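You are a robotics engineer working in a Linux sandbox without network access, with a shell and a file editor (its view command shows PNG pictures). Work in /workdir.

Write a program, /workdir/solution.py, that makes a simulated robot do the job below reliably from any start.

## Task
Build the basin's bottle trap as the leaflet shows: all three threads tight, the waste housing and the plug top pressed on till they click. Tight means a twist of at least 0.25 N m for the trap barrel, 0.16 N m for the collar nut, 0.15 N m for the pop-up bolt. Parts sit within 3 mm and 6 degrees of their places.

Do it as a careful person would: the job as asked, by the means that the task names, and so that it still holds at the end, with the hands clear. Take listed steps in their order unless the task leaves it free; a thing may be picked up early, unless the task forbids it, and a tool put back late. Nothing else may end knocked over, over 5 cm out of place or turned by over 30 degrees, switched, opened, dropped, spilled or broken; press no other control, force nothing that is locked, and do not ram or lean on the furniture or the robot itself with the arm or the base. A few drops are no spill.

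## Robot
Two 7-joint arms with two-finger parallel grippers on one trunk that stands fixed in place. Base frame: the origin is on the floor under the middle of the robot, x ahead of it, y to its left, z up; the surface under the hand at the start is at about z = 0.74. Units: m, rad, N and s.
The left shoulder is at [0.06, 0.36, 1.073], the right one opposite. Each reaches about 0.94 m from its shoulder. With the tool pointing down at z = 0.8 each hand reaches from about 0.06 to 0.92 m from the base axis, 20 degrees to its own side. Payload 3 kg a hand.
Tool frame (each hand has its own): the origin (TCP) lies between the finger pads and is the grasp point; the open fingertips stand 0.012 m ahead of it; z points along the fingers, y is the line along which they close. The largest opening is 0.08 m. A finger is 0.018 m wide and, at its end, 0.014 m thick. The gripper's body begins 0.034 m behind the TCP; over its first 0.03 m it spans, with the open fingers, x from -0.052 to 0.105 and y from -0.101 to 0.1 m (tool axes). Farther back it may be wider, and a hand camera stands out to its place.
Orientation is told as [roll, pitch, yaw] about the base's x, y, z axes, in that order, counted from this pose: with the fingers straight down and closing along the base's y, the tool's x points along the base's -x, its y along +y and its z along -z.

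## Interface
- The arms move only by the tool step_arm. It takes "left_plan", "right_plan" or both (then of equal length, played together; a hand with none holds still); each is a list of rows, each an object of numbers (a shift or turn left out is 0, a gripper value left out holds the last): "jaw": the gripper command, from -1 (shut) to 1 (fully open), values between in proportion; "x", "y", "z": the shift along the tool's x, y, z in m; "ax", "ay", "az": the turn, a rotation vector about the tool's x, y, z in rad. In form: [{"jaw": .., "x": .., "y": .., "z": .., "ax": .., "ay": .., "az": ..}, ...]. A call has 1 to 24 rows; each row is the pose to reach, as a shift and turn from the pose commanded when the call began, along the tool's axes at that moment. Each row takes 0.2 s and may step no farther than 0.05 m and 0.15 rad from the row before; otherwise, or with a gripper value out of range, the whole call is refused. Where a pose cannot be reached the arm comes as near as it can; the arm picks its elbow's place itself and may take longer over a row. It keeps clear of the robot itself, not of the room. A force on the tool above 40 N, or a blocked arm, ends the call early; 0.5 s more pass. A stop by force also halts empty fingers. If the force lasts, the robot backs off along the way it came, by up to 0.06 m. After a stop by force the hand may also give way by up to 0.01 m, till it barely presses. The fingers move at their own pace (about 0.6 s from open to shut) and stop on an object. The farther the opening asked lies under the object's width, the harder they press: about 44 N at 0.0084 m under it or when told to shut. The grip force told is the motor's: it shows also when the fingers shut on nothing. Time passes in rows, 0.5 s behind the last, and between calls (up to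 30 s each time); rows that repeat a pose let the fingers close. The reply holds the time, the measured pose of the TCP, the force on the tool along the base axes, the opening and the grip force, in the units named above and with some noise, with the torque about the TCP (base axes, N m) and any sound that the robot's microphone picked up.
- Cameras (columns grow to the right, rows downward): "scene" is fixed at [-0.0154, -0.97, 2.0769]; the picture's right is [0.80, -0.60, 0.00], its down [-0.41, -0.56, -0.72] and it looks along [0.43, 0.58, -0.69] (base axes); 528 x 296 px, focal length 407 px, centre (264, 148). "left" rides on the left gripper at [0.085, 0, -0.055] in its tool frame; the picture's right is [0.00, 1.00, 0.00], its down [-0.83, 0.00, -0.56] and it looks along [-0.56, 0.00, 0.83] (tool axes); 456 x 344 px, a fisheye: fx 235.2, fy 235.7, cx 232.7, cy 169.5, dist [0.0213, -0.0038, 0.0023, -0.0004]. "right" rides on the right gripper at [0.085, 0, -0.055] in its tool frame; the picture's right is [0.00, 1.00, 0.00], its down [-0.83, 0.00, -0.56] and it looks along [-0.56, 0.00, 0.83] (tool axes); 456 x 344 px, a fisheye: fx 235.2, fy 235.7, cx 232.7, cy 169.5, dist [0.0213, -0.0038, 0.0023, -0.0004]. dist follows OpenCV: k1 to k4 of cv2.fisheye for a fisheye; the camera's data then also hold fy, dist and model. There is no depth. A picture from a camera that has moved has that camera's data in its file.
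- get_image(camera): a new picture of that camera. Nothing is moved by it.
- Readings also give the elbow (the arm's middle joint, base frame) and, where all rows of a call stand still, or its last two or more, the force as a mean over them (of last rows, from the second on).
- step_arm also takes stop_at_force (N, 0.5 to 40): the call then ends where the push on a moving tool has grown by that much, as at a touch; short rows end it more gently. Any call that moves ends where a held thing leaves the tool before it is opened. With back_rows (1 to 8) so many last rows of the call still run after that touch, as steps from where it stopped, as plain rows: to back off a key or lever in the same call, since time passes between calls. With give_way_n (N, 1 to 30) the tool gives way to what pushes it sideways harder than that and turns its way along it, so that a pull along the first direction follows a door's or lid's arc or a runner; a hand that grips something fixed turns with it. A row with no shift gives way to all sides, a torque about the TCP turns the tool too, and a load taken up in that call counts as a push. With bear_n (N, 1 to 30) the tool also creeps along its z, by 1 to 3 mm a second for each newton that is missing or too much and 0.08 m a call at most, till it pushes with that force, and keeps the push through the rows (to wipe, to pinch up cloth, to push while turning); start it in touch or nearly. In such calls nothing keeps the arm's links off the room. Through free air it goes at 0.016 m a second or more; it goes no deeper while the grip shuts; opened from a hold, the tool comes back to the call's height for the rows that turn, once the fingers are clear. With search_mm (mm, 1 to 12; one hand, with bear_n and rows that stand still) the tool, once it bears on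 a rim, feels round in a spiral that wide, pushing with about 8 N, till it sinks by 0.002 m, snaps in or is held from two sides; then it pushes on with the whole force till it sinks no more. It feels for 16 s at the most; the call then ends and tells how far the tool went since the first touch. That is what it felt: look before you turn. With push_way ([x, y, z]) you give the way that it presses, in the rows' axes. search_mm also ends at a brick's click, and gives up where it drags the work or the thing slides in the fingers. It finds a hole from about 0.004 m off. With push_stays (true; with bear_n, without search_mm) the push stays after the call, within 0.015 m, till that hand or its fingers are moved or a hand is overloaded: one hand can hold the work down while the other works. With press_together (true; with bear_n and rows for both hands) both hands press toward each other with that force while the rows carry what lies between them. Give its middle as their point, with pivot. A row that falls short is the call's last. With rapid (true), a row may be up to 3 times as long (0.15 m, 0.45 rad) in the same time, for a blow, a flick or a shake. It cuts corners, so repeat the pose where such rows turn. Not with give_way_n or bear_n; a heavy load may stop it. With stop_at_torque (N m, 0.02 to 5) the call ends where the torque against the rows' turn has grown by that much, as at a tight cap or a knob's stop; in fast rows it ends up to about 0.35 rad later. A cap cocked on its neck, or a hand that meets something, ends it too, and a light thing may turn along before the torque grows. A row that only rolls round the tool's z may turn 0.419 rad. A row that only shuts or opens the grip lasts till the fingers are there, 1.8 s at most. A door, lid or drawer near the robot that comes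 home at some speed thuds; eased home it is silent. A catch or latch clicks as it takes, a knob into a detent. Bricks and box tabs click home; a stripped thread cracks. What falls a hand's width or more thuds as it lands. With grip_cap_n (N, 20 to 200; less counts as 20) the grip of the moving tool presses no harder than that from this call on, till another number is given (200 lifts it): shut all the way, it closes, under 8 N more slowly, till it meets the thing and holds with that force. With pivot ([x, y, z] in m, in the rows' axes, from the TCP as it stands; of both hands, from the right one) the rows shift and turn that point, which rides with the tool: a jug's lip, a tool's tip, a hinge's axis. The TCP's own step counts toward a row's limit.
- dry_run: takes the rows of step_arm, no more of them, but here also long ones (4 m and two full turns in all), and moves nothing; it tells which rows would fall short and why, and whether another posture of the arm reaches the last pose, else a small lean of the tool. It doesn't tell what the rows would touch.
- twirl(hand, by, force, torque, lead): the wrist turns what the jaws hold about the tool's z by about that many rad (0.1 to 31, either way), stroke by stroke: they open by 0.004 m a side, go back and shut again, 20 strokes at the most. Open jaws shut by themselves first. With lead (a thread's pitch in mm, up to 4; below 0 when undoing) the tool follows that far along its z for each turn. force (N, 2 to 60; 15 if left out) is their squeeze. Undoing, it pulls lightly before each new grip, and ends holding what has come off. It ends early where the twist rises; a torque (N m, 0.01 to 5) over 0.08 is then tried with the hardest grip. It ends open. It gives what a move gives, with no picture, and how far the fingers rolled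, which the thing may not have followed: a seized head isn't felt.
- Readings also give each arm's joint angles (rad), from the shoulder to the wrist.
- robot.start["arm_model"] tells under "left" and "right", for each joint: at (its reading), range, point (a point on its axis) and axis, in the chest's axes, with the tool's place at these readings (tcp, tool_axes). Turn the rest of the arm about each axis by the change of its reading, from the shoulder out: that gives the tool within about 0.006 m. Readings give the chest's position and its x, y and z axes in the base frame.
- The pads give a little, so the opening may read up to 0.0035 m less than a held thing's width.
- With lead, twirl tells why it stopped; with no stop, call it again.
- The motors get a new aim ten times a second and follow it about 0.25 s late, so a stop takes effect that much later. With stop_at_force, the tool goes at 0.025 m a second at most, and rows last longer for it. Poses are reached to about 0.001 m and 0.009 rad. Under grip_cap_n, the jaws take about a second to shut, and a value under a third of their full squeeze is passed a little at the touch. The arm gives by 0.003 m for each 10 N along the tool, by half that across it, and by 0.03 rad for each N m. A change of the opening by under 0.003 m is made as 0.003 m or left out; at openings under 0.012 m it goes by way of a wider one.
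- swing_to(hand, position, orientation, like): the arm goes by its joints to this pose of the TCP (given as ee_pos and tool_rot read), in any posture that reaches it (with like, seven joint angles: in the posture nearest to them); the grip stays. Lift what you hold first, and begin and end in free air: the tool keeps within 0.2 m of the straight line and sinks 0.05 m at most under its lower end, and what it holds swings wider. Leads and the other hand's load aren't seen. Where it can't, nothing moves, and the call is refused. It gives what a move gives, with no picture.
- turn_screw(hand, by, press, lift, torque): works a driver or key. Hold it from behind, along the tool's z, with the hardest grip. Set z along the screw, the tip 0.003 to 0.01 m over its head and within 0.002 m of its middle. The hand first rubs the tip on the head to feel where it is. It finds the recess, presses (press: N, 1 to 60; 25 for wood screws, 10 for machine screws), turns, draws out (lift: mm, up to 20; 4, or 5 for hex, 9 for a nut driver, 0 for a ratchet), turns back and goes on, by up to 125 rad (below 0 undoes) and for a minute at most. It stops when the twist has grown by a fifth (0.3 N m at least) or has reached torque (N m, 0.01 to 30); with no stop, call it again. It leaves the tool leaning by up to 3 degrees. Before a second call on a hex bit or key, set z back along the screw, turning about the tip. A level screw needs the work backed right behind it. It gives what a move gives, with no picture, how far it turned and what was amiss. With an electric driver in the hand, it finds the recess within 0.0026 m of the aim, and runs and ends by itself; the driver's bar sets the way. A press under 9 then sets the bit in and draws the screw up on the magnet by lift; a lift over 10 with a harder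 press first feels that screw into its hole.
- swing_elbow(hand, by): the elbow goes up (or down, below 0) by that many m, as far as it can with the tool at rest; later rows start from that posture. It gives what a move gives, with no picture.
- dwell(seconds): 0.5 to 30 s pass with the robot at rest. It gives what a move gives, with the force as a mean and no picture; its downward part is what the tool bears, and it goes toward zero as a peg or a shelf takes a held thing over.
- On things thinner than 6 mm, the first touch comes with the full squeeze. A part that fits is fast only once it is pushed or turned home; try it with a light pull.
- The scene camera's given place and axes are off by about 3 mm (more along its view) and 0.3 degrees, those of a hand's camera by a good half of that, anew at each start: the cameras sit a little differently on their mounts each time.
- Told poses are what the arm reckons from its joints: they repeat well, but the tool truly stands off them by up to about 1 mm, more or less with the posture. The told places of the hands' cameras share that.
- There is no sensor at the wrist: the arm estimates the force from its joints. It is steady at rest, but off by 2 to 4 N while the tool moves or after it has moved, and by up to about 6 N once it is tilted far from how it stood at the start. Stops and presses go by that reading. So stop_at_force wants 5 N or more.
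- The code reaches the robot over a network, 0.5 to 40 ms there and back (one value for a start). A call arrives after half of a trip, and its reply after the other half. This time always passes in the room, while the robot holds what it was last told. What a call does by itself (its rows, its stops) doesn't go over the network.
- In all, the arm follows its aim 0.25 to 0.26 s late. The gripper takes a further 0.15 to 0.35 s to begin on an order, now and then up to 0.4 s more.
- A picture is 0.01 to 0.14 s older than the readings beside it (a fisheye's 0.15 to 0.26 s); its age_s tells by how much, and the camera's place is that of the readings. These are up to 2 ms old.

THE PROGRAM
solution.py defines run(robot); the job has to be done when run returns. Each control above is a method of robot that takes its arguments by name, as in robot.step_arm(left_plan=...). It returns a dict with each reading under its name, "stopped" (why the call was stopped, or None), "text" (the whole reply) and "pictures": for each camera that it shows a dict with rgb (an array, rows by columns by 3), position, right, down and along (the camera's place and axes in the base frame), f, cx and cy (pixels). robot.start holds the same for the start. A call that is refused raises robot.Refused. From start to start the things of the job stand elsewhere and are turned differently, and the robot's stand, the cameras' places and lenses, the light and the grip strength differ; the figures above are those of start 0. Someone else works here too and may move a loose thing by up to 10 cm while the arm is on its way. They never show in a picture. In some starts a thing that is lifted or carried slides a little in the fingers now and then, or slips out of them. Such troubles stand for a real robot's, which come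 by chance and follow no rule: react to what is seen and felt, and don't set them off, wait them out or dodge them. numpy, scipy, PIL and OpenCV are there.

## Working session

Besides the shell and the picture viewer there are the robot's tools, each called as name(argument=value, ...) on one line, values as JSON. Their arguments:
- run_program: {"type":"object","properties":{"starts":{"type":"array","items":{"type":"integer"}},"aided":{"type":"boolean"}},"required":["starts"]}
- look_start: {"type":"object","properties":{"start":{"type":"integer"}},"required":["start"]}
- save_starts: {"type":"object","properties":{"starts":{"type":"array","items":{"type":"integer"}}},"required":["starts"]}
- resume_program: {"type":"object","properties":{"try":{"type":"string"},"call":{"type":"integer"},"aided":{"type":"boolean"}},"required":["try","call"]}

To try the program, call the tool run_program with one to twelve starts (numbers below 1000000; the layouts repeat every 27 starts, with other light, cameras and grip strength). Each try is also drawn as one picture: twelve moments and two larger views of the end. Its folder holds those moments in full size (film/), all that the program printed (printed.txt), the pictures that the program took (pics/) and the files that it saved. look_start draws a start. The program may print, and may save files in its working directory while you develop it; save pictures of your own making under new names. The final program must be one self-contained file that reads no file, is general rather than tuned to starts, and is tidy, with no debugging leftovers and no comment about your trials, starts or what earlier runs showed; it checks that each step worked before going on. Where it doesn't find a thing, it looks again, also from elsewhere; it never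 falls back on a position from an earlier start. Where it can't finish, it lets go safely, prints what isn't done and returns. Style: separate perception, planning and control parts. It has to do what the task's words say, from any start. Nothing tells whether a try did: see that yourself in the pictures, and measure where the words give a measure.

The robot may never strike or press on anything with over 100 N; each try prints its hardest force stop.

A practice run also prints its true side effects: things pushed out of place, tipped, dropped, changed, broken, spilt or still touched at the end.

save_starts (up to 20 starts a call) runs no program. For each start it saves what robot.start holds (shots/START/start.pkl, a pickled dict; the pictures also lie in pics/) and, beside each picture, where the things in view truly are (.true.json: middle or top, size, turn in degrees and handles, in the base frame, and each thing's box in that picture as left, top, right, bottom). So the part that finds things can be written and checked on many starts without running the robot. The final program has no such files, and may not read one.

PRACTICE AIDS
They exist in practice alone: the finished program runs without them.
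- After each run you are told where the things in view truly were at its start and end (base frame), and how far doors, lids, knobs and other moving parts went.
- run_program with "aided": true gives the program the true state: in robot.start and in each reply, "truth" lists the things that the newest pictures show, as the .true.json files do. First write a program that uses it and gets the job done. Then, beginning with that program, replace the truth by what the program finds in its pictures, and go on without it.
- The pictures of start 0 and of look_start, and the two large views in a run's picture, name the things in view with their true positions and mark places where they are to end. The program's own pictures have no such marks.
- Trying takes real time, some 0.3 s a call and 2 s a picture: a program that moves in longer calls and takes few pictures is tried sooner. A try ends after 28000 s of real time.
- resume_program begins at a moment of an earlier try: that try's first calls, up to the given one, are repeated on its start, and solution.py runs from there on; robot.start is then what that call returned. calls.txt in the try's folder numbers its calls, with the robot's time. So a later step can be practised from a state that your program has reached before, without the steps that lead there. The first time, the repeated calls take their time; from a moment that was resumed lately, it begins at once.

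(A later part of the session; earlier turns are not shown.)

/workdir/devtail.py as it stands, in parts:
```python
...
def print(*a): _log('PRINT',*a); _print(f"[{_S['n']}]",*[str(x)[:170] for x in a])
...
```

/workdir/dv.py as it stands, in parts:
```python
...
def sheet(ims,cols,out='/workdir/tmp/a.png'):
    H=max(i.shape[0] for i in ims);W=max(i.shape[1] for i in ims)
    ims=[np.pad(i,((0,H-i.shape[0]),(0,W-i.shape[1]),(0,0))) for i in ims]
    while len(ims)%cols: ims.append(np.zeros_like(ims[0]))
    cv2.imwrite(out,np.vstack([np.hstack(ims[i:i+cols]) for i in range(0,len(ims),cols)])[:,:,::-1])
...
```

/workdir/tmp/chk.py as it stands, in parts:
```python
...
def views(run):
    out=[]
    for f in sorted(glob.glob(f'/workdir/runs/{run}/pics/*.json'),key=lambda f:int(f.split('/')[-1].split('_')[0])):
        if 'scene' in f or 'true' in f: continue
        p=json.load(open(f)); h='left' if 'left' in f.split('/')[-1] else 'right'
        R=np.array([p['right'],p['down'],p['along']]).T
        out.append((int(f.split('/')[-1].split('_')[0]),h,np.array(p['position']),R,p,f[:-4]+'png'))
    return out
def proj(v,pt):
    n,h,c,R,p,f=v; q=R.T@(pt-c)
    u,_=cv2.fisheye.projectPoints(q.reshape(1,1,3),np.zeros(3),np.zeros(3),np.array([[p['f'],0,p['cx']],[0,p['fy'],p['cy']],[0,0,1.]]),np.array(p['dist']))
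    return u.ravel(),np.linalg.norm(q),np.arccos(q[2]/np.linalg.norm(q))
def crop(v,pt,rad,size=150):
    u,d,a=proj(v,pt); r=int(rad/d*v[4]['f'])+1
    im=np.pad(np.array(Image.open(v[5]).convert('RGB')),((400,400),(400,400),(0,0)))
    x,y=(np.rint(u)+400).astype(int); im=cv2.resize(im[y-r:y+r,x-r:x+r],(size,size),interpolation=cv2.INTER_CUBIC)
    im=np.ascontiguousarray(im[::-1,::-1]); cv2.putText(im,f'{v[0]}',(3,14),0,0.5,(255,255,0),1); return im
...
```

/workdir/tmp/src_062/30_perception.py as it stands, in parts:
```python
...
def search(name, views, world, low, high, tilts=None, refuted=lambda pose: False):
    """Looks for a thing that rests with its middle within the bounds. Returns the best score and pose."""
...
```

View /workdir/tmp/a.png

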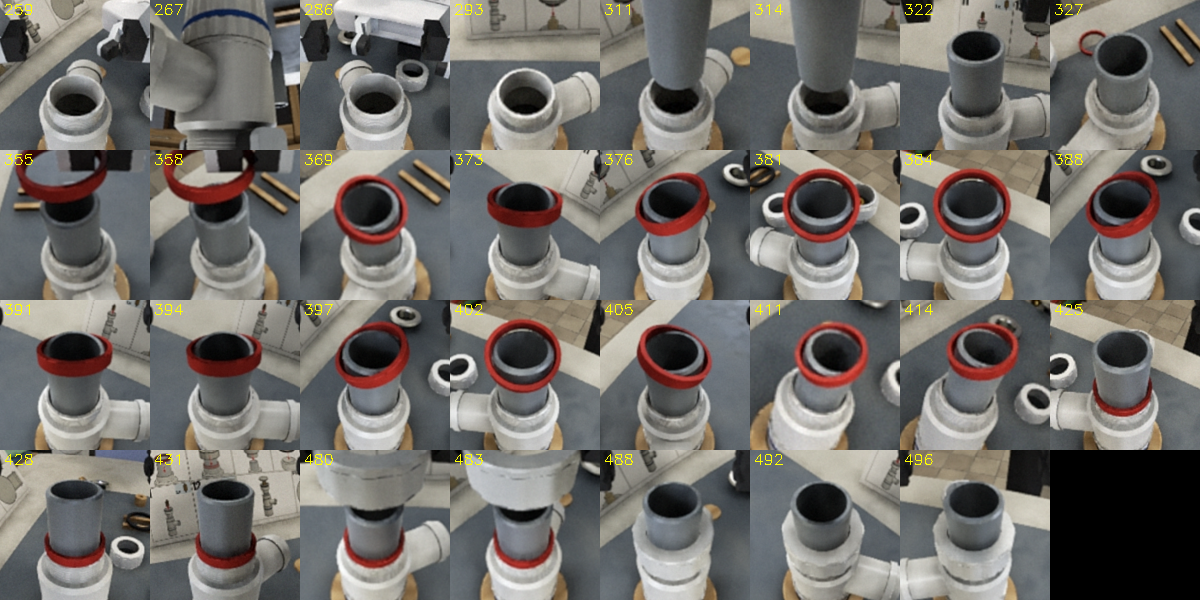

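```bash
cd /workdir && cat > tmp/chk2.py <<'EOF'
import sys; sys.path.insert(0,'/workdir/tmp')
from chk import *
batch=sys.argv[1]
AX={0:(.74,.07),3:(.74,.07),12:(.74,.07),14:(.74,.07),22:(.74,.07),7:(.74,.02),15:(.79,-.03),17:(.79,-.03),19:(.79,.07)}
ims=[]
for d in sorted(glob.glob(f'/workdir/runs/{batch}_start*')):
    run=d.split('/')[-1]; s=int(run.split('start')[1]); x,y=AX.get(s%27,(.74,-.03)); V=views(run)
    def near(pt,dm=0.22): 
        for v in V:
            u,dd,an=proj(v,pt)
            if dd<dm and an<0.6: yield v
    pt=np.array([x,y,0.872]); red=[]
    for v in near(pt):
        c=crop(v,pt,0.022).astype(int)[20:]
        if ((c[...,0]>1.8*c[...,1])&(c[...,0]>1.8*c[...,2])&(c[...,0]>70)).mean()>0.04: red.append(v)
    pt2=np.array([x,y,0.79]); S=[v for v in near(pt2,0.2) if v[0]>60 and v[0]<red[0][0]-110]
    lab=lambda im:(cv2.putText(im,str(s),(3,144),0,0.5,(0,255,255),1),im)[1]
    ims+=[lab(crop(S[len(S)//2],pt2,0.045)),lab(crop(red[-3],pt,0.04)),lab(crop(red[-1],pt,0.04))]
sheet(ims,9)
EOF
python tmp/chk2.py 063
```

```text
(no output)
```

View /workdir/tmp/a.png

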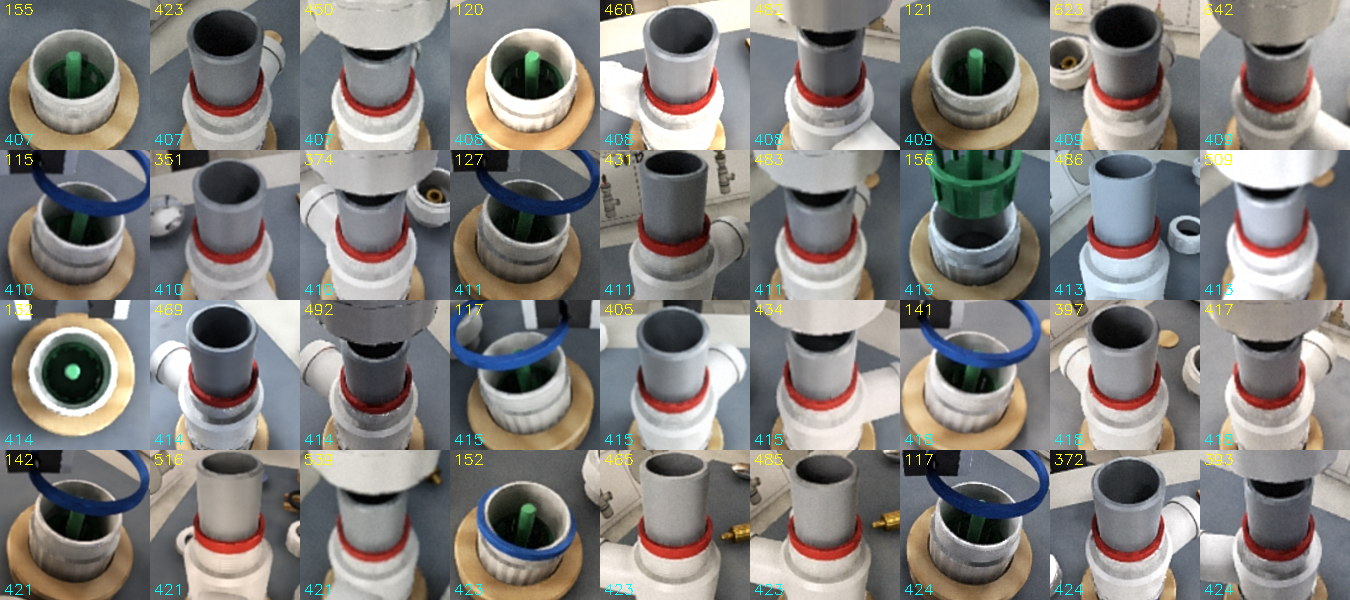

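```bash
cd /workdir && sed -n 330,760p src/60_job.py
```

```text
                self.scout.relocate(name, last)
            if last and world.is_at_trap(last) and not world.is_at_trap(world.things[name]):
                self.check_last_step()
        self.handled = None

    def check_last_step(self):
        """Takes the last step back if its part no longer sits right."""
        name = self.done[-1] if self.done else None
        if name in self.fastened:
            self.check_fastened(name)
        elif name and not self.scout.sees_on_trap(name):
            self.world.built.remove(self.done.pop())
            self.handled = name
            self.scout.relocate(name, self.world.board)

    def check_fastened(self, name, views=()):
        """Checks a part that is fast on the trap; if it stands off its place, the whole trap may lean."""
        if not self.scout.sees_on_trap(name, views):
            self.straighten(name)
            self.check_on_trap(name)
        self.handled = None

    def clear_ahead(self):
        """Moves away the parts that the growing trap would put out of the hands' reach."""
        world = self.world
        for name in world.loose():
            if list(STEPS).index(name) > list(STEPS).index("barrel") and world.aside(name) < 0.14:
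                in_outlet_sweep = world.top(name) > BOARD_Z + 0.06 and world.aside(name) < 0.1
                if in_outlet_sweep or self.planner.will_be_blocked(world, name):
                    try:
                        self.attempt(partial(self.move_aside, name), f"moving the {name} aside", 4)
                    except Setback as setback:
                        print(f"Left for later: {setback}")
                        self.recover()

    def install(self, name):
        world = self.world
        if name not in world.built:
            if name not in world.things:
                self.scout.relocate(name)
            for stray in world.loose():
                if stray != name and world.is_at_trap(world.things[stray]):
                    self.move_aside(stray)
            if not (world.is_put_on(name) or world.is_at_trap(world.things[name]) and self.scout.sees_on_trap(name)):
                self.bring(name)
            world.built.append(name)
        if name in THREADS:
            self.run_down(name)
            self.tighten(name)
        elif name in CLICKS:
            self.click_home(name)
        elif name in RINGS:
            self.seat_ring(name)

    # Carrying

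    def with_room(self, plan, point, spare=()):
        """The plan for the world as it is; if there is none, a loose part near the point is first moved aside."""
        world, result = self.world, plan(self.world)
        neighbours = [name for name in world.loose() if name not in spare]
        for name in sorted(neighbours, key=lambda name: np.linalg.norm(world.middle(name) - point))[:3]:
            if result is None and plan(world.changed(**{name: None})) is not None:
                self.move_aside(name, spare)
                result = plan(world)
        if result is None:
            raise Setback("no hand has room there")
        return result

    def bring(self, name):
        """Takes a part to the trap, by way of a free spot if no grasp serves both where it is and there.

        A ring that tips between the pads is put down again and taken a little deeper.
        """
        deeper = 0.0
        for _ in range(5):
            self.handled = name
            self.scout.inspect(name)
            if is_upside_down(name, self.world.things[name]):
                self.turn_over(name)
            carry = self.planner.to_trap(self.world, name)
            if carry is None or carry.cost > 7:
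                self.move_aside(name)
                continue
            self.fetch(name, carry.hand, carry.grasp._replace(tool=carry.grasp.tool.shifted(-deeper * Z)))
            if name not in RINGS or between(self.hands.loads[carry.hand].grasp.tool.R[2], carry.grasp.tool.R[2]) < 0.16:
                return self.put_on(carry.hand, name, carry.targets)
            self.set_down(carry.hand)
            deeper = min(deeper + 0.0007, 0.0014)
        raise Setback(f"no hand can take the {name} to the trap")

    def pick_up(self, name, spare=()):
        """Takes a part with a grasp that serves to put it on a free spot. Returns the plan for that."""
        self.handled = name
        self.scout.inspect(name)
        carry = self.with_room(partial(self.planner.to_free_spot, name=name), self.world.middle(name), (name, *spare))
        self.fetch(name, carry.hand, carry.grasp)
        return carry

    def move_aside(self, name, spare=()):
        from_trap, steps = self.world.is_at_trap(self.world.things[name]), len(self.done)
        carry = self.pick_up(name, spare)
        self.set_down(carry.hand, carry.targets)
        if from_trap:
            self.check_last_step()
            if len(self.done) < steps:
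                raise Setback(f"the step before has come undone with the {name}")

    def turn_over(self, name):
        """Passes a part that rests upside down from hand to hand and puts it down upright."""
        giver = self.pick_up(name).hand
        handover = self.planner.handover(self.world, giver, name, self.hands.loads[giver].grasp)
        if handover is None:
            raise Setback(f"the hands cannot pass the {name} between them")
        self.hands.pass_over(giver, *handover)
        self.set_down(other(giver))
        self.handled = name

    def fetch(self, name, hand, grasp):
        """Hovers over a part, checks where it is, takes it and checks that the hand has it."""
        rig, hands, views = self.rig, self.hands, []
        self.handled, tool = name, self.world.things[name] @ grasp.tool
        hovers = [tool.backed(HOVER + 0.05), tool.backed(HOVER).shifted(0.05 * Z)]
        costs = self.planner.costs(self.world, hand, [[hover] for hover in hovers], grasp.opening)
        with hands.trying(hand, tool):
            for hover in ([hovers[costs.argmin()]] if np.isfinite(costs.min()) else []) + [tool.backed(HOVER)]:
                hands.travel(hand, hover, grasp.opening, [name])
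                views.append(rig.look(hand))
                self.scout.confirm(name, views)
        hands.take(hand, name, grasp)
        rested = hands.loads[hand].rested
        score = self.scout.check_load(rig.look(hand))
        if self.world.is_at_trap(rested):
            if score < 0.22:
                self.put_back(hand, rested @ grasp.tool, f"the hand has taken something other than the {name}")
            self.raise_load(hand, rested @ grasp.tool)

    def put_back(self, hand, low, why):
        """Lowers a load to where the hand had this pose, lets go of it and ends the step."""
        self.rig.feel(hand, low)
        name, grasp, _ = self.hands.loads[hand]
        self.world.things[name] = self.hands.load_pose(hand)
        self.hands.let_go(hand, release_opening(grasp))
        raise Setback(why)

    def best_target(self, hand, targets):
        name, grasp, _ = self.hands.loads[hand]
        costs = self.planner.put_costs(self.world, hand, name, grasp, targets, 0.003) if targets else np.array([np.inf])
        if not np.isfinite(costs.min()):
            raise Setback(f"the {name} cannot be put there as it is held")
        return targets[np.argmin(costs + [0.15 * self.rig.pose(hand).gap(t @ grasp.tool)[1] for t in targets])]

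    def raise_load(self, hand, low):
        """Lifts a load clear of the trap if it is there; one that brings a part up from its low pose goes back."""
        rig, part = self.rig, self.hands.load_pose(hand)
        if self.world.is_at_trap(part):
            rig.move(hand, rig.pose(hand).shifted(max(self.world.trap_top() + OVER_TRAP - part.t[2], 0) * Z), 0.01)
            lift = rig.pose(hand).t[2] - low.t[2]
            if lift > 0.015 and self.scout.sees_taker_risen(hand, lift):
                self.put_back(hand, low, f"the {self.hands.loads[hand].name} is stuck on the trap")

    def set_down(self, hand, planned=()):
        """Puts a hand's load on a free spot of the board."""
        rig, hands, world = self.rig, self.hands, self.world
        name, grasp, rested = hands.loads[hand]
        target = self.best_target(hand, self.planner.spots_for(world, hand, name, grasp, rested, planned))
        hands.travel(hand, (target @ grasp.tool).shifted(0.03 * Z))
        rig.feel(hand, (target @ grasp.tool).shifted(-0.006 * Z), 0.003)
        world.lay(name, dropped(name, hands.load_pose(hand), world))
        hands.let_go(hand, release_opening(grasp))
        self.scout.close_views[name] = views = [rig.look(hand)]
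        score, pose = refit(name, world.things[name], views, world)
        if score < DOUBTFUL:
            raise Setback(f"the {name} did not stay where it was put")
        world.lay(name, pose)
        self.handled = None

    def put_on(self, hand, name, targets):
        """Holds a part over the trap, looks at both from two sides, lowers it and lets go."""
        rig, hands, world, step = self.rig, self.hands, self.world, STEPS[name]
        target = self.best_target(hand, targets)
        over = target.at_height(world.trap_top() + OVER_TRAP)
        grasp = hands.loads[hand].grasp
        sides = [pose @ grasp.tool for pose in spun(over, (0.8, -0.8, 0.45, -0.45))]
        costs = self.planner.costs(world, hand, [[side] for side in sides], grasp.width)
        costs += [0.2 * rig.pose(hand).gap(side)[1] + (k > 1) for k, side in enumerate(sides)]
        views = []
        for hover in ([sides[costs.argmin()]] if costs.min() < 3 else []) + [over @ grasp.tool]:
            hands.travel(hand, hover, near=world.built)
            views.append(rig.look(hand))
        self.scout.check_slide(views[-1])
        grasp = hands.loads[hand].grasp
        seen = self.scout.aim_at(step.taker, views, [(name, view.tool @ grasp.tool.inverse()) for view in views])
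        if not seen and self.done[-1:] == [step.taker] and step.taker not in self.fastened | self.doubted:
            self.doubted.add(step.taker)
            raise Setback(f"the {step.taker} is not to be seen under the {name}")
        height = stop_height(name, grasp.tool.inverse())
        target = Pose(world.place_for(name, height).t, target.R)
        longer = self.gauge_bolt(hand, target) if name == "bolt" else 0.0
        tool = (target @ grasp.tool).shifted(longer * Z)
        if not (name == "washer" and hands.hook_over(hand, tool, target)):
            hands.lower(hand, tool, max(step.entry - height, 0.002), step.slack)
        world.things[name] = target
        hands.let_go(hand, release_opening(grasp))
        self.check_on_trap(name, [rig.look(hand)])

    def gauge_bolt(self, hand, target):
        """Sets the held bolt's tip on the flange's rim. Returns how much lower than was thought it hangs."""
        rig, grasp = self.rig, self.hands.loads[hand].grasp
        over, rim = rig.pose(hand), BOARD_Z + STEPS["flange"].seat + SHAPES["flange"].height
        tool = target.at_height(rim) @ grasp.tool
        longer = self.hands.sink(hand, tool.shifted(0.0225 * tool.R[:, 1] * (1, 1, 0)), 0.008, 0.007)
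        rig.move(hand, rig.pose(hand).at_height(over.t[2]), 0.01)
        rig.move(hand, tool.at_height(over.t[2]), 0.01)
        return longer if abs(longer) < 0.006 else 0.0

    def check_on_trap(self, name, views=()):
        if not self.scout.sees_on_trap(name, views):
            raise Setback(f"the {name} does not sit right on the trap")
        self.handled = None

    # Pressing

    def press_on(self, name, force, tried):
        """Presses on a part with the fingertips, across the ways that were tried."""
        rig, hands, world = self.rig, self.hands, self.world
        options = self.planner.press_poses(world, name, tried)
        if not options:
            raise Setback(f"no hand can press on the {name}")
        _, hand, tool = min(options, key=lambda o: o[0] + rig.pose(o[1]).gap(o[2]) @ np.array([2.0, 0.2]))
        self.handled, before = name, world.things[name].t
        hands.travel(hand, tool.shifted(HOVER * Z), PRESS_OPENINGS[name], world.built)
        self.scout.aim_at(name, [rig.look(hand)])
        tried.append(tool.shifted(world.things[name].t - before))
        if hands.press(hand, tried[-1], force, name in CLICKS):
            self.fastened.add(name)
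        self.check_on_trap(name, [rig.look(hand)])

    def seat_ring(self, name):
        tried = []
        while self.world.proud(name) > 0.0018 or self.world.things[name].tilt > 0.07:
            if len(tried) == 4:
                self.world.built.remove(name)
                self.move_aside(name)
                raise Setback(f"the {name} does not go down to its seat")
            self.press_on(name, 8 + 4 * len(tried), tried)

    def click_home(self, name):
        tried = []
        while name not in self.fastened:
            if len(tried) == 2:
                raise Setback(f"the {name} does not click")
            self.press_on(name, 34 + 3 * len(tried), tried)

    # Screwing

    def hover_for(self, name, sweep, alone=True):
        """Brings a hand over a part on the trap, ready to turn it. Returns as much of the sweep as it reaches."""
        self.handled, hands = name, self.hands
        hover = hands.stroke_start(name, sweep).shifted(HOVER * Z)
        hands.travel(sweep.hand, hover, HOLDS[name][0] + 0.012, self.world.built, alone)
        self.scout.aim_at(name, [self.rig.look(sweep.hand)])
        tool, axis = hands.stroke_start(name, sweep), self.world.stood_up(name).t
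        with hands.trying(sweep.hand, tool):
            for angle in np.arange(sweep.angle, 0.3, -0.4):
                if self.rig.reaches(sweep.hand, [tool.turned(-a * Z, axis) for a in np.linspace(0, angle + 0.15, 16)]):
                    return sweep._replace(angle=angle)
            raise Setback(f"the {sweep.hand} hand cannot turn the {name}")

    def reach_round(self, name):
        """Brings the hand that suits best down round a part on the trap. Returns its sweep."""
        sweeps = [sweep for sweep in (self.planner.sweep(self.world, hand, name) for hand in HANDS) if sweep]
        if not sweeps:
            raise Setback(f"no hand can turn the {name}")
        sweep = self.hover_for(name, min(sweeps, key=lambda s: s.cost + 0.5 * (not self.hands.at_work[s.hand])))
        self.hands.come_round(name, sweep)
        return sweep

    def turn_part(self, name, angle):
        """Turns a threaded part clockwise, then looks how high it stands and where the outlet points."""
        rig, world, sweep = self.rig, self.world, self.reach_round(name)
        self.hands.wind(name, sweep, angle)
        self.hands.rise_from(name, sweep.hand)
        top = world.things["barrel"].t + 0.09 * Z
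        views = self.scout.look_at(top, 0.18, 3, [rig.look(sweep.hand)], pitches=(0, 18))
        if name != "barrel":
            self.scout.track_outlet(views)
        self.check_on_trap(name, views)
        if world.proud(name) < STEPS[name].rest - STEPS[name].seat - 0.003:
            self.fastened.add(name)

    def run_down(self, name):
        """Turns a part down its thread till it stands on its seat."""
        for _ in range(3):
            if self.world.proud(name) < 0.0017:
                return
            self.turn_part(name, 2 * np.pi * (self.world.proud(name) / THREADS[name].pitch + 0.3))
        raise Setback(f"the {name} does not go down its thread")

    def tighten(self, name):
        """Turns the outlet to where it suits, holds the trap with one hand and twists the part with the other."""
        world, planner, thread = self.world, self.planner, THREADS[name]
        for _ in range(3):
            angle = self.with_room(lambda world: planner.outlet_turn(world, name), world.board.t)
            if angle == 0:
                break
            self.turn_part(name, angle)
        counter = self.with_room(lambda world: planner.counter(world, name), world.board.t)
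        side = upright(world.things[thread.counter]) @ counter.grasp.tool
        self.hands.travel(counter.hand, side.backed(SIDE_HOVER).shifted(counter.lift * Z), counter.grasp.opening,
                          world.built)
        sweep = self.hover_for(name, counter.sweep, alone=False)
        self.hands.come_round(name, sweep)
        try:
            self.lift_trap(name, sweep.hand, counter.lift)
            self.hold_trap(name, counter)
            twist = self.hands.twist(name, sweep)
        finally:
            self.release_trap(name, sweep.hand, counter)
        if twist < TWIST_MARGIN * thread.twist:
            raise Setback(f"the {name} took a twist of only {twist:.2f} N m")
        print(f"The {name} is tight with a twist of {twist:.2f} N m")
        self.fastened.add(name)
        self.check_fastened(name, [self.rig.look(sweep.hand)])

    def straighten(self, name):
        """Sets the trap upright by its topmost part if it has stuck leaning in the holder."""
        rig, world, foot = self.rig, self.world, self.world.board.t
        world.change_trap(lambda pose: upright(pose).shifted((foot - pose.t) * (1, 1, 0)))
        lean = fit_lean(self.scout.look_at_trap(name, 3), world)
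        if np.linalg.norm(lean) < 0.03:
            return
        standing = dict(world.things)
        world.change_trap(lambda pose: pose.turned(lean, foot))
        try:
            hand = self.reach_round(name).hand
            rig.grip(hand, HOLDS[name][0])
            rig.feel(hand, rig.pose(hand).shifted(standing[name].t - world.stood_up(name).t), 0.003, 2 * TOUCH)
            rig.push(hand, 0.006)
            rig.push(hand, -0.006)
            self.hands.rise_from(name, hand)
        finally:
            world.things.update(standing)

    def lift_trap(self, name, hand, lift):
        """Lifts the trap out of the holder by this part, where the other hand has to hold the base."""
        if lift:
            self.rig.grip(hand, HOLDS[name][0])
            self.world.change_trap(lambda pose: pose.shifted(lift * Z))
            self.rig.move(hand, self.rig.pose(hand).shifted(lift * Z), 0.012)

    def hold_trap(self, name, counter):
        """Grips the trap from the side."""
        world, held = self.world, THREADS[name].counter
        self.scout.aim_at(held, [self.rig.look(counter.hand)])
        tool = upright(world.things[held]) @ counter.grasp.tool
        self.hands.close_in(counter.hand, tool, counter.grasp)

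    def release_trap(self, name, hand, counter):
        """Takes the side hand away, sets the trap back into the holder if it was lifted, and lets go of it."""
        rig, hands, world = self.rig, self.hands, self.world
        if rig.pose(counter.hand).axis[2] > -0.5:
            hands.let_go(counter.hand, counter.grasp.opening, SIDE_HOVER)
        lift = world.things["base"].t[2] - BOARD_Z
        if lift > 0.02:
            world.change_trap(lambda pose: pose.shifted(-lift * Z))
            if rig.holds(hand, HOLDS[name][0]):
                rig.grip(hand, HOLDS[name][0])
                hands.lower(hand, rig.pose(hand).shifted(-lift * Z), STEPS["base"].entry, STEPS["base"].slack)
        hands.rise_from(name, hand)

    def finish(self):
        """Frees the hands, takes them off the board and tells what is left undone."""
        for _ in range(3):
            try:
                self.free_hands()
                self.hands.park_both()
                break
            except Setback as setback:
                print(f"While clearing the hands: {setback}")
        left = [name for name in STEPS if name not in self.done]
        print(f"Not done: {', '.join(left)}" if left else "The trap is built")


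def run(robot):
    job = Job(robot)
    try:
        job.build()
    except Exception as trouble:
        print(f"Stopping: {trouble}")
    job.finish()
```

```bash
cd /workdir && grep -n "def hook_over" -A48 src/50_control.py; grep -n "washer" src/20_shapes.py src/40_planning.py src/30_perception.py src/50_control.py; grep -n '"tube"' src/20_shapes.py
```

```text
333:    def hook_over(self, hand, tool, ring):
334-        """Lowers a ring that is held by its wall over a rim, its far side first and deepest.
335-
336-        Returns whether the arm reaches that.
337-        """
338-        rig, inward = self.rig, unit((ring.t - tool.t) * (1, 1, 0))
339-        steep, slight = (tool.turned(dip * np.cross(Z, inward), tool.at_height(ring.t[2]).t) for dip in (0.17, 0.08))
340-        beyond = steep.shifted(0.0018 * inward + 0.0065 * Z)
341-        if not rig.reaches(hand, [beyond.shifted(0.01 * Z), beyond]):
342-            return False
343-        self.sink(hand, beyond, 0.01, 0.0)
344-        for goal in (steep.shifted(0.0055 * Z), slight.shifted(0.002 * Z), tool.shifted(0.001 * Z),
345-                     tool.shifted(-OVERSHOOT * Z)):
346-            rig.feel(hand, goal, 0.002)
347-        return True
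348-
349-    def pass_over(self, giver, part, grasp):
350-        """Holds a load out in this pose, takes it with the other hand and draws the first one back."""
351-        rig, taker, (name, given, _) = self.rig, other(giver), self.loads[giver]
352-        self.travel(giver, part @ given.tool)
353-        rig.trim(giver, part @ given.tool)
354-        tool = part @ grasp.tool
355-        self.travel(taker, tool.backed(SIDE_HOVER), grasp.opening, alone=False)
356-        try:
357-            self.close_in(taker, tool, grasp)
358-        except Setback:
359-            self.let_go(taker, grasp.opening, SIDE_HOVER)
360-            raise
361-        self.loads[taker] = Load(name, grasp, Pose())
362-        self.let_go(giver, release_opening(given), SIDE_HOVER)
363-
364-    def press(self, hand, tool, force, till_click=False):
365-        """Presses with the fingertips on what lies at the tool's pose. Returns whether it clicked."""
366-        rig, clicks, pushed = self.rig, self.rig.clicks, 0.0
367-        rig.move(hand, tool.shifted(0.008 * Z), 0.01)
368-        rig.trim(hand, tool.shifted(0.008 * Z))
369-        unloaded = rig.force(hand)[2]
370-        rig.feel(hand, tool.shifted(-0.012 * Z), 0.003)
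371-        try:
372-            while rig.force(hand)[2] - unloaded < force and pushed < 0.04 and not (till_click and rig.clicks > clicks):
373-                rig.push(hand, 0.0025)
374-                pushed += 0.0025
375-        finally:
376-            rig.push(hand, -pushed - 0.002)
377-            rig.move(hand, tool.shifted(HOVER * Z), 0.012)
378-        return rig.clicks > clicks
379-
380-    def stroke_start(self, name, sweep):
381-        return self.world.stood_up(name) @ sweep.first
src/20_shapes.py:32:    "washer": Shape("red", Lathe([(16.6, .1, 0), (19.6, .1, 0), (19.6, 6.8, .3), (16.6, 6.8, .3)])),
src/20_shapes.py:58:    "base": (0, 90), "seal": (0,), "sieve": (0, 90), "washer": (0,), "gasket": (0,), "bolt": (90,),
src/20_shapes.py:73:    "washer": Step(0.119, 0.119, 0.160, "tube", np.inf),
src/20_shapes.py:82:FINGER_STOPS = {"sieve": 0.0615, "seal": 0.056, "washer": 0.160, "gasket": 0.186, "flange": 0.1935}
src/20_shapes.py:92:RINGS = ("seal", "washer", "gasket")
src/20_shapes.py:98:    "tube": (0.032, 0.074), "washer": (0.0048, 0.0038), "nut": (0.050, 0.0105), "housing": (0.056, 0.018),
src/20_shapes.py:105:PRESS_OPENINGS = {"seal": 0.0525, "washer": 0.0345, "gasket": 0.048, "housing": 0.032, "plug": 0.0}
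src/20_shapes.py:247:            highest = step.entry - 0.001 - high_side if name == "washer" else max(step.entry - 0.002, step.rest + 0.004)
src/30_perception.py:9:SEEN_ON_TRAP = {"tube": 0.5, "washer": 0.42, "nut": 0.44, "housing": 0.45, "flange": 0.58, "plug": 0.48}
31:    "tube": Shape("neutral", Lathe([(13, 0, 1), (15, 0, .3), (16, 1, 0), (16, 97, 0), (15, 98, .3), (13, 98, 1)])),
59:    "barrel": (93, 103, 0), "housing": (0, 90, 180), "nut": (0, 180, 90), "flange": (0, 180, 56), "tube": (0, 90),
72:    "tube": Step(0.062, 0.062, 0.119, "barrel", 0.003),
73:    "washer": Step(0.119, 0.119, 0.160, "tube", np.inf),
74:    "nut": Step(0.109, 0.115, 0.160, "tube", 0.0025),
75:    "housing": Step(0.144, 0.145, 0.160, "tube", 0.003),
98:    "tube": (0.032, 0.074), "washer": (0.0048, 0.0038), "nut": (0.050, 0.0105), "housing": (0.056, 0.018),
126:    return end_for_end(name, pose) if name == "tube" and pose.tilt > 0.8 and pose.axis @ away < 0 else pose
```

```bash
cd /workdir && python - <<'EOF'
import sys; sys.path.insert(0,'/workdir/tmp')
from chk import *
ims=[]
for run,a,b in (('063_start409',380,625),('063_start421',380,520)):
    pt=np.array([0.741,-0.03,0.895])
    for v in views(run):
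        if a<=v[0]<=b:
            u,d,an=proj(v,pt)
            if d<0.2 and an<0.6: ims.append(crop(v,pt,0.04,120))
    while len(ims)%12: ims.append(np.zeros_like(ims[0]))
print(len(ims)); sheet(ims,12)
EOF
```

```text
72
```

View /workdir/tmp/a.png

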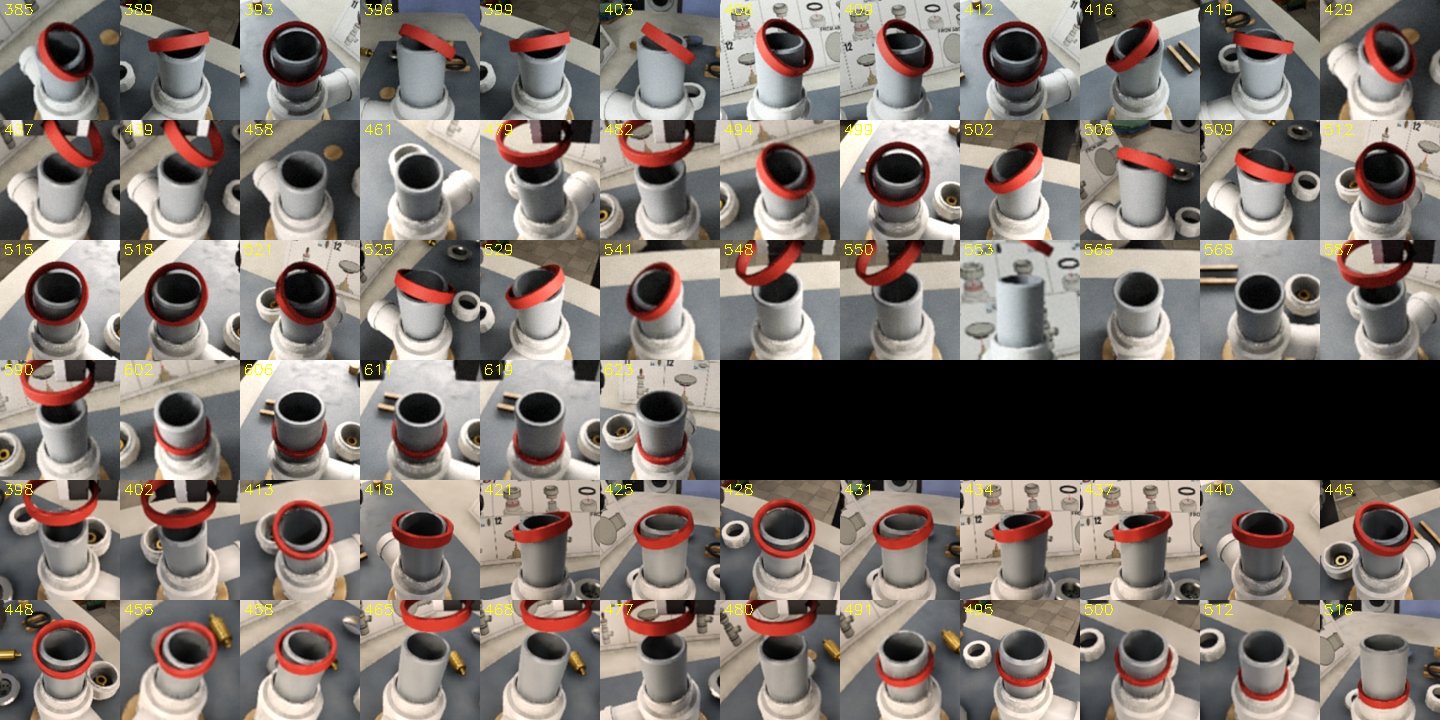

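```bash
cd /workdir && grep -l "washer does not sit right" runs/05[6-9]*/log.txt runs/06*/log.txt; grep -n "def feel" -A32 src/50_control.py; grep -n "def sink" -A16 src/50_control.py; grep -n "def let_go" -A22 src/50_control.py; grep -n "^OVERSHOOT\|^TOUCH" src/*.py; grep -n "===== washer" runs/062_start400/log.txt
```

```text
runs/056_start304/log.txt
runs/060_start365/log.txt
runs/060_start369/log.txt
runs/060_start373/log.txt
121:    def feel(self, hand, goal, step=0.004, force=TOUCH):
122-        """Moves slowly toward the goal till something stops the hand twice. Returns how far short it stands."""
123-        short = np.inf
124-        for _ in range(5):
125-            touched = self.move(hand, goal, step, force)
126-            before, short = short, self.pose(hand).gap(goal)[0]
127-            if not touched or short > before - 0.001:
128-                break
129-        return short
130-
131-    def reaches(self, hand, poses):
132-        """Whether the arm can follow these poses from where it stands."""
133-        back = self.pose(hand).inverse()
134-        picks = np.unique(np.linspace(0, len(poses) - 1, ROWS).round().astype(int))
135-        rows = rows_through([back @ poses[i] for i in picks])
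136-        return "fall short" not in self.call("dry_run", **{f"{hand}_plan": plan_of(rows)})["text"]
137-
138-    def push(self, hand, depth):
139-        """Lowers the hand's aim, whatever holds the hand back."""
140-        down = -self.pose(hand).R[2]
141-        self.step(hand, [np.r_[down * depth * share, 0, 0, 0] for share in (0.5, 1, 1)])
142-
143-    def swivel(self, hand, angle, sink=0.0):
144-        """Turns the hand's aim clockwise about the vertical through its pads, and lowers it on the way."""
145-        down = -self.pose(hand).R[2]
146-        axis, stride = (Z, ROW_ROLL) if down[2] > 0.9995 else (down, ROW_TURN)
147-        calls = int(abs(angle) / stride / (ROWS - 3)) + 1
148-        count = int(abs(angle) / stride / calls + 0.7) + 1
149-        shares = np.cumsum([0.5] + [1] * (count - 1) + [0.5]) / count / calls
150-        rows = [np.r_[axis * sink * share + PAD_CENTRE * (Z - turn(axis * angle * share) @ Z), axis * angle * share]
151-                for share in shares]
152-        for _ in range(calls):
153-            self.step(hand, rows)
--
276:    def feel_in(self, hand, start, tool):
277-        """Takes the open fingers from a start straight to where they are round a part."""
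278-        self.rig.trim(hand, start)
279-        if self.rig.feel(hand, tool) > 0.003:
280-            raise Setback("something is in the fingers' way")
281-        self.rig.trim(hand, tool)
282-
283-    def take(self, hand, name, grasp):
284-        """Grips a part from a hover over it and lifts it a little."""
285-        tool = self.world.things[name] @ grasp.tool
286-        self.close_in(hand, tool, grasp, RING_SQUEEZE if name in RINGS else FIRM_SQUEEZE)
287-        self.loads[hand] = Load(name, grasp, self.world.things.pop(name))
288-        self.rig.move(hand, tool.shifted(0.03 * Z), 0.01)
289-
290-    def load_pose(self, hand):
291-        return self.rig.pose(hand) @ self.loads[hand].grasp.tool.inverse()
292-
293-    def hold_as(self, hand, held):
294-        """Notes the pose that a hand's load has in its tool frame."""
295-        load = self.loads[hand]
296-        self.loads[hand] = load._replace(grasp=load.grasp._replace(tool=held.inverse()))
297-
298-    def let_go(self, hand, opening, back=HOVER):
299-        """Opens the fingers and draws them back along themselves."""
300-        self.rig.set_jaws(hand, opening)
301-        self.loads[hand] = None
302-        self.rig.move(hand, self.rig.pose(hand).backed(back), 0.012)
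303-
304-    def lower(self, hand, tool, entry, slack):
305-        """Lowers what a hand holds to where the tool has this pose; entry is how far above that it may meet a rim.
306-
307-        Where it stops more than the slack too high, it is raised and tried a little aside.
308-        If it comes nearly down at best, it is left there for the cameras to judge; so it is soon where the rim
322:    def sink(self, hand, tool, above, below):
323-        """Feels down from above a pose to below it. Returns how far over the pose the hand is stopped."""
324-        rig, start = self.rig, tool.shifted(above * Z)
325-        if rig.pose(hand).t[2] < start.t[2] - 0.001:
326-            rig.move(hand, rig.pose(hand).at_height(start.t[2]), 0.01)
327-        if rig.feel(hand, start) > 0.003:
328-            raise Setback("something is in the part's way")
329-        rig.trim(hand, start)
330-        rig.feel(hand, tool.shifted(-below * Z), 0.003)
331-        return rig.pose(hand).t[2] - tool.t[2]
332-
333-    def hook_over(self, hand, tool, ring):
334-        """Lowers a ring that is held by its wall over a rim, its far side first and deepest.
335-
336-        Returns whether the arm reaches that.
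337-        """
338-        rig, inward = self.rig, unit((ring.t - tool.t) * (1, 1, 0))
298:    def let_go(self, hand, opening, back=HOVER):
299-        """Opens the fingers and draws them back along themselves."""
300-        self.rig.set_jaws(hand, opening)
301-        self.loads[hand] = None
302-        self.rig.move(hand, self.rig.pose(hand).backed(back), 0.012)
303-
304-    def lower(self, hand, tool, entry, slack):
305-        """Lowers what a hand holds to where the tool has this pose; entry is how far above that it may meet a rim.
306-
307-        Where it stops more than the slack too high, it is raised and tried a little aside.
308-        If it comes nearly down at best, it is left there for the cameras to judge; so it is soon where the rim
309-        is so low that a part which has slid in the fingers cannot be told from one that stands on it.
310-        """
311-        offsets, nearly_down = (TRIALS[:7], 0.007) if entry < 0.005 else (TRIALS, 0.0045)
312-        stops = []
313-        for offset in offsets:
314-            stops.append(self.sink(hand, tool.shifted(offset), entry + 0.003, OVERSHOOT))
315-            if stops[-1] < slack:
316-                return
317-        if min(stops) > nearly_down:
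318-            raise Setback("the part does not go down to its place")
319-        best = np.argmin(stops + 0.6 * np.linalg.norm(offsets, axis=1))
320-        self.sink(hand, tool.shifted(offsets[best]), entry + 0.003, OVERSHOOT)
src/50_control.py:9:TOUCH, FIRM_SQUEEZE, RING_SQUEEZE = 7.0, 200, 20
259: 301    508 ===== washer real1371 cpu312
```

```bash
cd /workdir && awk '/===== washer/{f=1} /===== nut/{f=0} f' runs/062_start400/log.txt | sed -E 's/ +/ /g' | cut -c1-230 | grep -v "travel\|_leave\|look_at\|swing"; sed -n 1,75p devtail.py | cut -c1-220
```

```text
 301 508 ===== washer real1371 cpu312
 301 508 inspect washer
 301 508 to_trap . washer -> Carry(0.0 left G<8.6 -14.9 15.8 t180.0 x30>w0.0048) 
 306 520 refit washer <663.1 -49.8 747.9 t0.0 x2> (v56) . -> (0.7733 <663.0 -50.0 747.9 t0.0 x2>) mid[0.663, -0.05, 0.7513] TRUTH [0.663, -0.05, 0.751] t0 y137.0 
 309 522 refit washer <663.0 -50.0 747.9 t0.0 x2> (v56 v57) . -> (0.7791 <663.0 -49.9 747.9 t0.0 x2>) mid[0.663, -0.0499, 0.7513] TRUTH [0.663, -0.05, 0.751] t0 y137.0 
 309 522 take left washer G<8.6 -14.9 15.8 t180.0 x30>w0.0048
 311 526 feel left <672.1 -64.5 763.7 t180.0 x32> -> 0.0006875 at<672.7 -64.5 764.0 t179.8 x32> F[-1.9, -0.9, 0.7] 
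 313 529 grip left 0.0048 20 -> None w0.0045 f19.5 
 315 531 fit_held washer <0.0 -17.2 15.8 t180.0 x30> (v58) -> (0.5779 <-0.1 -17.1 15.8 t179.8 x30>) d[-0.0001, 0.0001, -0.0] a0.004 mid[0.6631, -0.0506, 0.7818] TRUTH [0.664, -0.051, 0.782] t1 y139.0 
 315 531 hold_as left <-0.1 -17.1 15.8 t179.8 x30>
 315 531 put_on left washer [24]
 321 538 fit_held washer <-0.1 -17.1 15.8 t179.8 x30> (v60) -> (0.5676 <-0.3 -17.0 15.7 t179.5 x30>) d[-0.0002, 0.0001, -0.0001] a0.004 mid[0.7399, 0.0682, 0.9326] TRUTH [0.74, 0.068, 0.934] t1 y137.0 
 321 538 hold_as left <-0.3 -17.0 15.7 t179.5 x30>
 321 538 fit_slid washer <-0.1 -17.1 15.8 t179.8 x30> (v60) -> (0.5581 <0.1 -16.6 15.0 t179.2 x30>) d[0.0003, 0.0005, -0.0008] a0.011 mid[0.7404, 0.0681, 0.9333] TRUTH [0.74, 0.068, 0.934] t1 y137.0 
 321 538 aim_at tube (v59 v60) ((washer <741.3 68.4 930.1 t0.3 x46>) (washer <739.9 68.2 929.2 t0.4 x-0>)) -> True <739.6 68.5 809.8 t0.3 x0>TRUTH [0.74, 0.069, 0.859] t0 y28.0 
 321 538 hook_over left <748.8 53.9 920.1 t179.5 x30> <740.2 68.5 904.4 t0.0 x0>
 323 540 feel left <746.6 57.7 936.3 t170.2 x30> -> 0.001011 at<746.2 57.3 937.2 t170.3 x30> F[-2.7, 0.0, 0.1] 
 325 542 feel left <746.6 57.7 926.3 t170.2 x30> 0.003 -> 0.0001724 at<746.4 57.7 926.4 t170.0 x30> F[-2.0, -1.2, 0.4] 
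 325 542 sink left <746.6 57.7 926.3 t170.2 x30> 0.01 0 -> 5.507e-05 
 326 543 feel left <747.5 56.2 925.3 t170.2 x30> 0.002 -> 0.0005074 at<747.3 55.7 925.2 t170.6 x30> F[-2.7, -0.4, 0.8] 
 327 544 feel left <748.2 54.9 922.0 t175.4 x30> 0.002 -> 0.0006918 at<747.7 54.9 922.5 t175.3 x30> F[-1.6, -0.3, 1.4] 
 328 546 feel left <748.8 53.9 921.1 t179.5 x30> 0.002 -> 0.000655 at<749.1 54.4 920.8 t179.4 x30> F[-2.3, -0.2, 0.7] 
 329 547 feel left <748.8 53.9 916.1 t179.5 x30> 0.002 -> 0.004337 at<748.8 52.9 920.3 t179.2 x30> F[-2.4, -0.3, 6.9] 
 329 547 let_go left 0.0125
 336 556 fit_on_trap washer (v61 v62) . -> (0.5547 <739.8 68.5 867.0 t0.1 x0>) mid[0.7398, 0.0685, 0.8704] TRUTH [0.74, 0.069, 0.87] t0 y143.0 


# ---- dev ----
import pickle, traceback, functools
_S=dict(n=0,saved=[],depth=0,rig=None,truth={},t0=time.time()); _F=open('log.txt','w')
_TN={'hair sieve':'sieve','base seal':'seal','dip tube':'tube','tube washer':'washer','waste gasket':'gasket','strainer flange':'flange','trap barrel':'barrel','collar nut':'nut','waste housing':'housing','pop-up bolt':'
def _f(x):
    if isinstance(x,Pose): return f'<{x.t[0]*1000:.1f} {x.t[1]*1000:.1f} {x.t[2]*1000:.1f} t{np.degrees(x.tilt):.1f} x{np.degrees(azimuth(x.R[:,0])):.0f}>'
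    if isinstance(x,(float,np.floating)): return f'{x:.4g}'
    if isinstance(x,np.ndarray): return str(np.round(x,4).tolist())
    if isinstance(x,Carry): return f'Carry({x.cost:.1f} {x.hand} {_f(x.grasp)})'
    if isinstance(x,Grasp): return f'G{_f(x.tool)}w{x.width}'
    if isinstance(x,(tuple,list)): return '('+' '.join(map(_f,x))+')' if len(x)<7 else f'[{len(x)}]'
    if isinstance(x,View): return f'v{x.k}'
    if isinstance(x,(str,int,bool,np.bool_)) or x is None: return str(x)
    return '.'
def _log(*a):
    r=_S['rig']; _F.write(f"{_S['n']:4d} {r.readings['time_s'] if r else 0:6.0f} "+' '*_S['depth']+' '.join(map(_f,a))+'\n'); _F.flush()
_print=print
def print(*a): _log('PRINT',*a); _print(f"[{_S['n']}]",*[str(x)[:170] for x in a])
def _tr(n):
    t=_S['truth'].get(n)
    return f"TRUTH {t['centre']} t{t['tilt']} y{t['yaw']}" if t else ''
def _trace(owner,name,after=None,enter=True):
    f=owner[name] if isinstance(owner,dict) else getattr(owner,name)
    def g(*a,**k):
        args=a if isinstance(owner,dict) else a[1:]
        if enter: _log(name,*args)
        _S['depth']+=1; t=time.process_time()
        try: r=f(*a,**k)
        finally: _S['depth']-=1
        t=time.process_time()-t
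        if not enter: _log(name,*args,'->',r,after(a,r) if after else '',f'cpu{t:.0f}' if t>2 else '')
        return r
    owner.__setitem__(name,g) if isinstance(owner,dict) else setattr(owner,name,g)
_call=Rig.call
def _c(self,control,**k):
    _S['n']+=1; _S['rig']=self; r=_call(self,control,**k)
    if r.get('stopped') and 'as was asked' not in r['stopped']: _log('STOPPED',r['stopped'])
    for l in r['text'].split('\n'):
        if 'heard' in l or 'fall short' in l: _log('TEXT',l[:220])
    return r
Rig.call=_c
_look=Rig.look
def _l(self,hand):
    v=_look(self,hand); v.k=len(_S['saved']); R=self.readings
    _S['truth']={_TN[t['name']]:t for t in R.get('truth') or [] if t['name'] in _TN}
    _S['saved'].append(dict(name=str(_S['n']),cam=hand,pic=R['pictures'][hand],truth=R.get('truth'),read={k:x for k,x in R.items() if k.startswith(hand)},
        things={k:(p.t,p.R) for k,p in _S['job'].world.things.items()},built=list(_S['job'].world.built),mounts={h:(m.t,m.R) for h,m in self.mounts.items()}))
    return v
Rig.look=_l
def _mid(a,r):
    if r[1] is None: return ''
    off=SHAPES[a[0]].middle+(0.0175*X if a[0]=='barrel' else 0); return f'mid{_f(r[1](off))} '+_tr(a[0])
def _held(a,r):
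    off=SHAPES[a[0]].middle+(0.0175*X if a[0]=='barrel' else 0); d=a[1].gap(r[1]); return f'd{_f(r[1].t-a[1].t)} a{d[1]:.3f} mid{_f((a[2][0].tool@r[1])(off))} '+_tr(a[0])
G=globals()
for n in('refit','fit_on_trap','search'): _trace(G,n,_mid,False)
_trace(G,'fit_held',_held,False); _trace(G,'fit_slid',_held,False); _trace(G,'thread_ripple',None,False)
_trace(Rig,'feel',lambda a,r:f'at{_f(a[0].pose(a[1]))} F{_f(a[0].force(a[1]))}',False)
_trace(Rig,'grip',lambda a,r:f"w{a[0].width(a[1])} f{a[0].readings[a[1]+'_finger_force']}",False)
_trace(Rig,'push',lambda a,r:f'z{a[0].pose(a[1]).t[2]:.4f} F{_f(a[0].force(a[1]))}',False)
_trace(Rig,'strains',None,False); _trace(Hands,'sink',None,False); _trace(G,'fit_lean',None,False); _trace(Rig,'swing')
for n in('to_trap','to_free_spot','outlet_turn'): _trace(Planner,n,None,False)
for n in('travel','_leave','take','let_go','lower','press','wind','twist','pass_over','hook_over','hold_as'): _trace(Hands,n)
for n in('survey','relocate','find','inspect','look_at'): _trace(Scout,n)
for n in('recover','move_aside','set_down','put_on','press_on','turn_part','tighten','hold_trap','release_trap','turn_over','straighten','check_last_step'): _trace(Job,n)
_trace(Scout,'sees_taker_risen',None,False)
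_srisen=Scout.sees_taker_risen
def _sr(self,*a):
    s0=G['settle']
    def s1(*b,**k):
        r=s0(*b,**k); _log('settle',b[0],b[1],len(b[2]),'->',r[0],_tr(b[0])); return r
    G['settle']=s1
    try: return _srisen(self,*a)
```

```bash
cd /workdir && python - <<'EOF'
import glob,re
num=r'(-?[\d.]+)'
for f in sorted(glob.glob('runs/05[68]_*/log.txt')+glob.glob('runs/06[02]_*/log.txt')):
    L=open(f).read().split('\n')
    for i,l in enumerate(L):
        if ' hook_over ' in l:
            tool,ring=[list(map(float,m)) for m in re.findall('<'+num+' '+num+' '+num,l)][:2]
            j=next((k for k in range(i,min(i+14,len(L))) if 'let_go' in L[k]),None)
            if j is None: continue
            at=list(map(float,re.search('at<'+num+' '+num+' '+num,L[j-1]).groups()))
            aim=next(L[k] for k in range(i,0,-1) if 'aim_at' in L[k]); held=next(L[k] for k in range(i,0,-1) if 'fit_held' in L[k])
            import numpy as np
            try:
                e=np.array(list(map(float,re.search('(?:True|False) <'+num+' '+num,aim).groups())))-1000*np.array(eval(re.search(r'TRUTH (\[.*?\])',aim).group(1)))[:2]
                h=1000*(np.array(eval(re.search(r'mid(\[.*?\])',held).group(1)))-np.array(eval(re.search(r'TRUTH (\[.*?\])',held).group(1))))
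            except Exception: continue
            inw=np.array(ring[:2])-tool[:2]; inw/=np.linalg.norm(inw); side=np.array([-inw[1],inw[0]])
            d=e-h[:2]+np.array(at[:2])-tool[:2]
            fit=next((L[k] for k in range(j,min(j+20,len(L))) if 'fit_on_trap washer' in L[k]),'')
            t=re.search(r'TRUTH \[.*, (.*?)\] t(\d+)',fit)
            print(f[5:17],f'in{d@inw:5.1f} side{d@side:5.1f} dz{at[2]-tool[2]:5.1f} hz{h[2]:5.1f} grip{tool[2]-ring[2]:5.1f}',re.search(r' t(\d+) y',held).group(1),t.groups() if t else '')
EOF
```

```text
056_start299 in  0.3 side  0.4 dz  0.8 hz -0.4 grip 15.3 0 ('0.87', '0')
056_start304 in  0.9 side  0.3 dz  1.1 hz -0.8 grip 18.3 0 ('0.905', '14')Traceback (most recent call last):
  File "<stdin>", line 10, in <module>
AttributeError: 'NoneType' object has no attribute 'groups'
```

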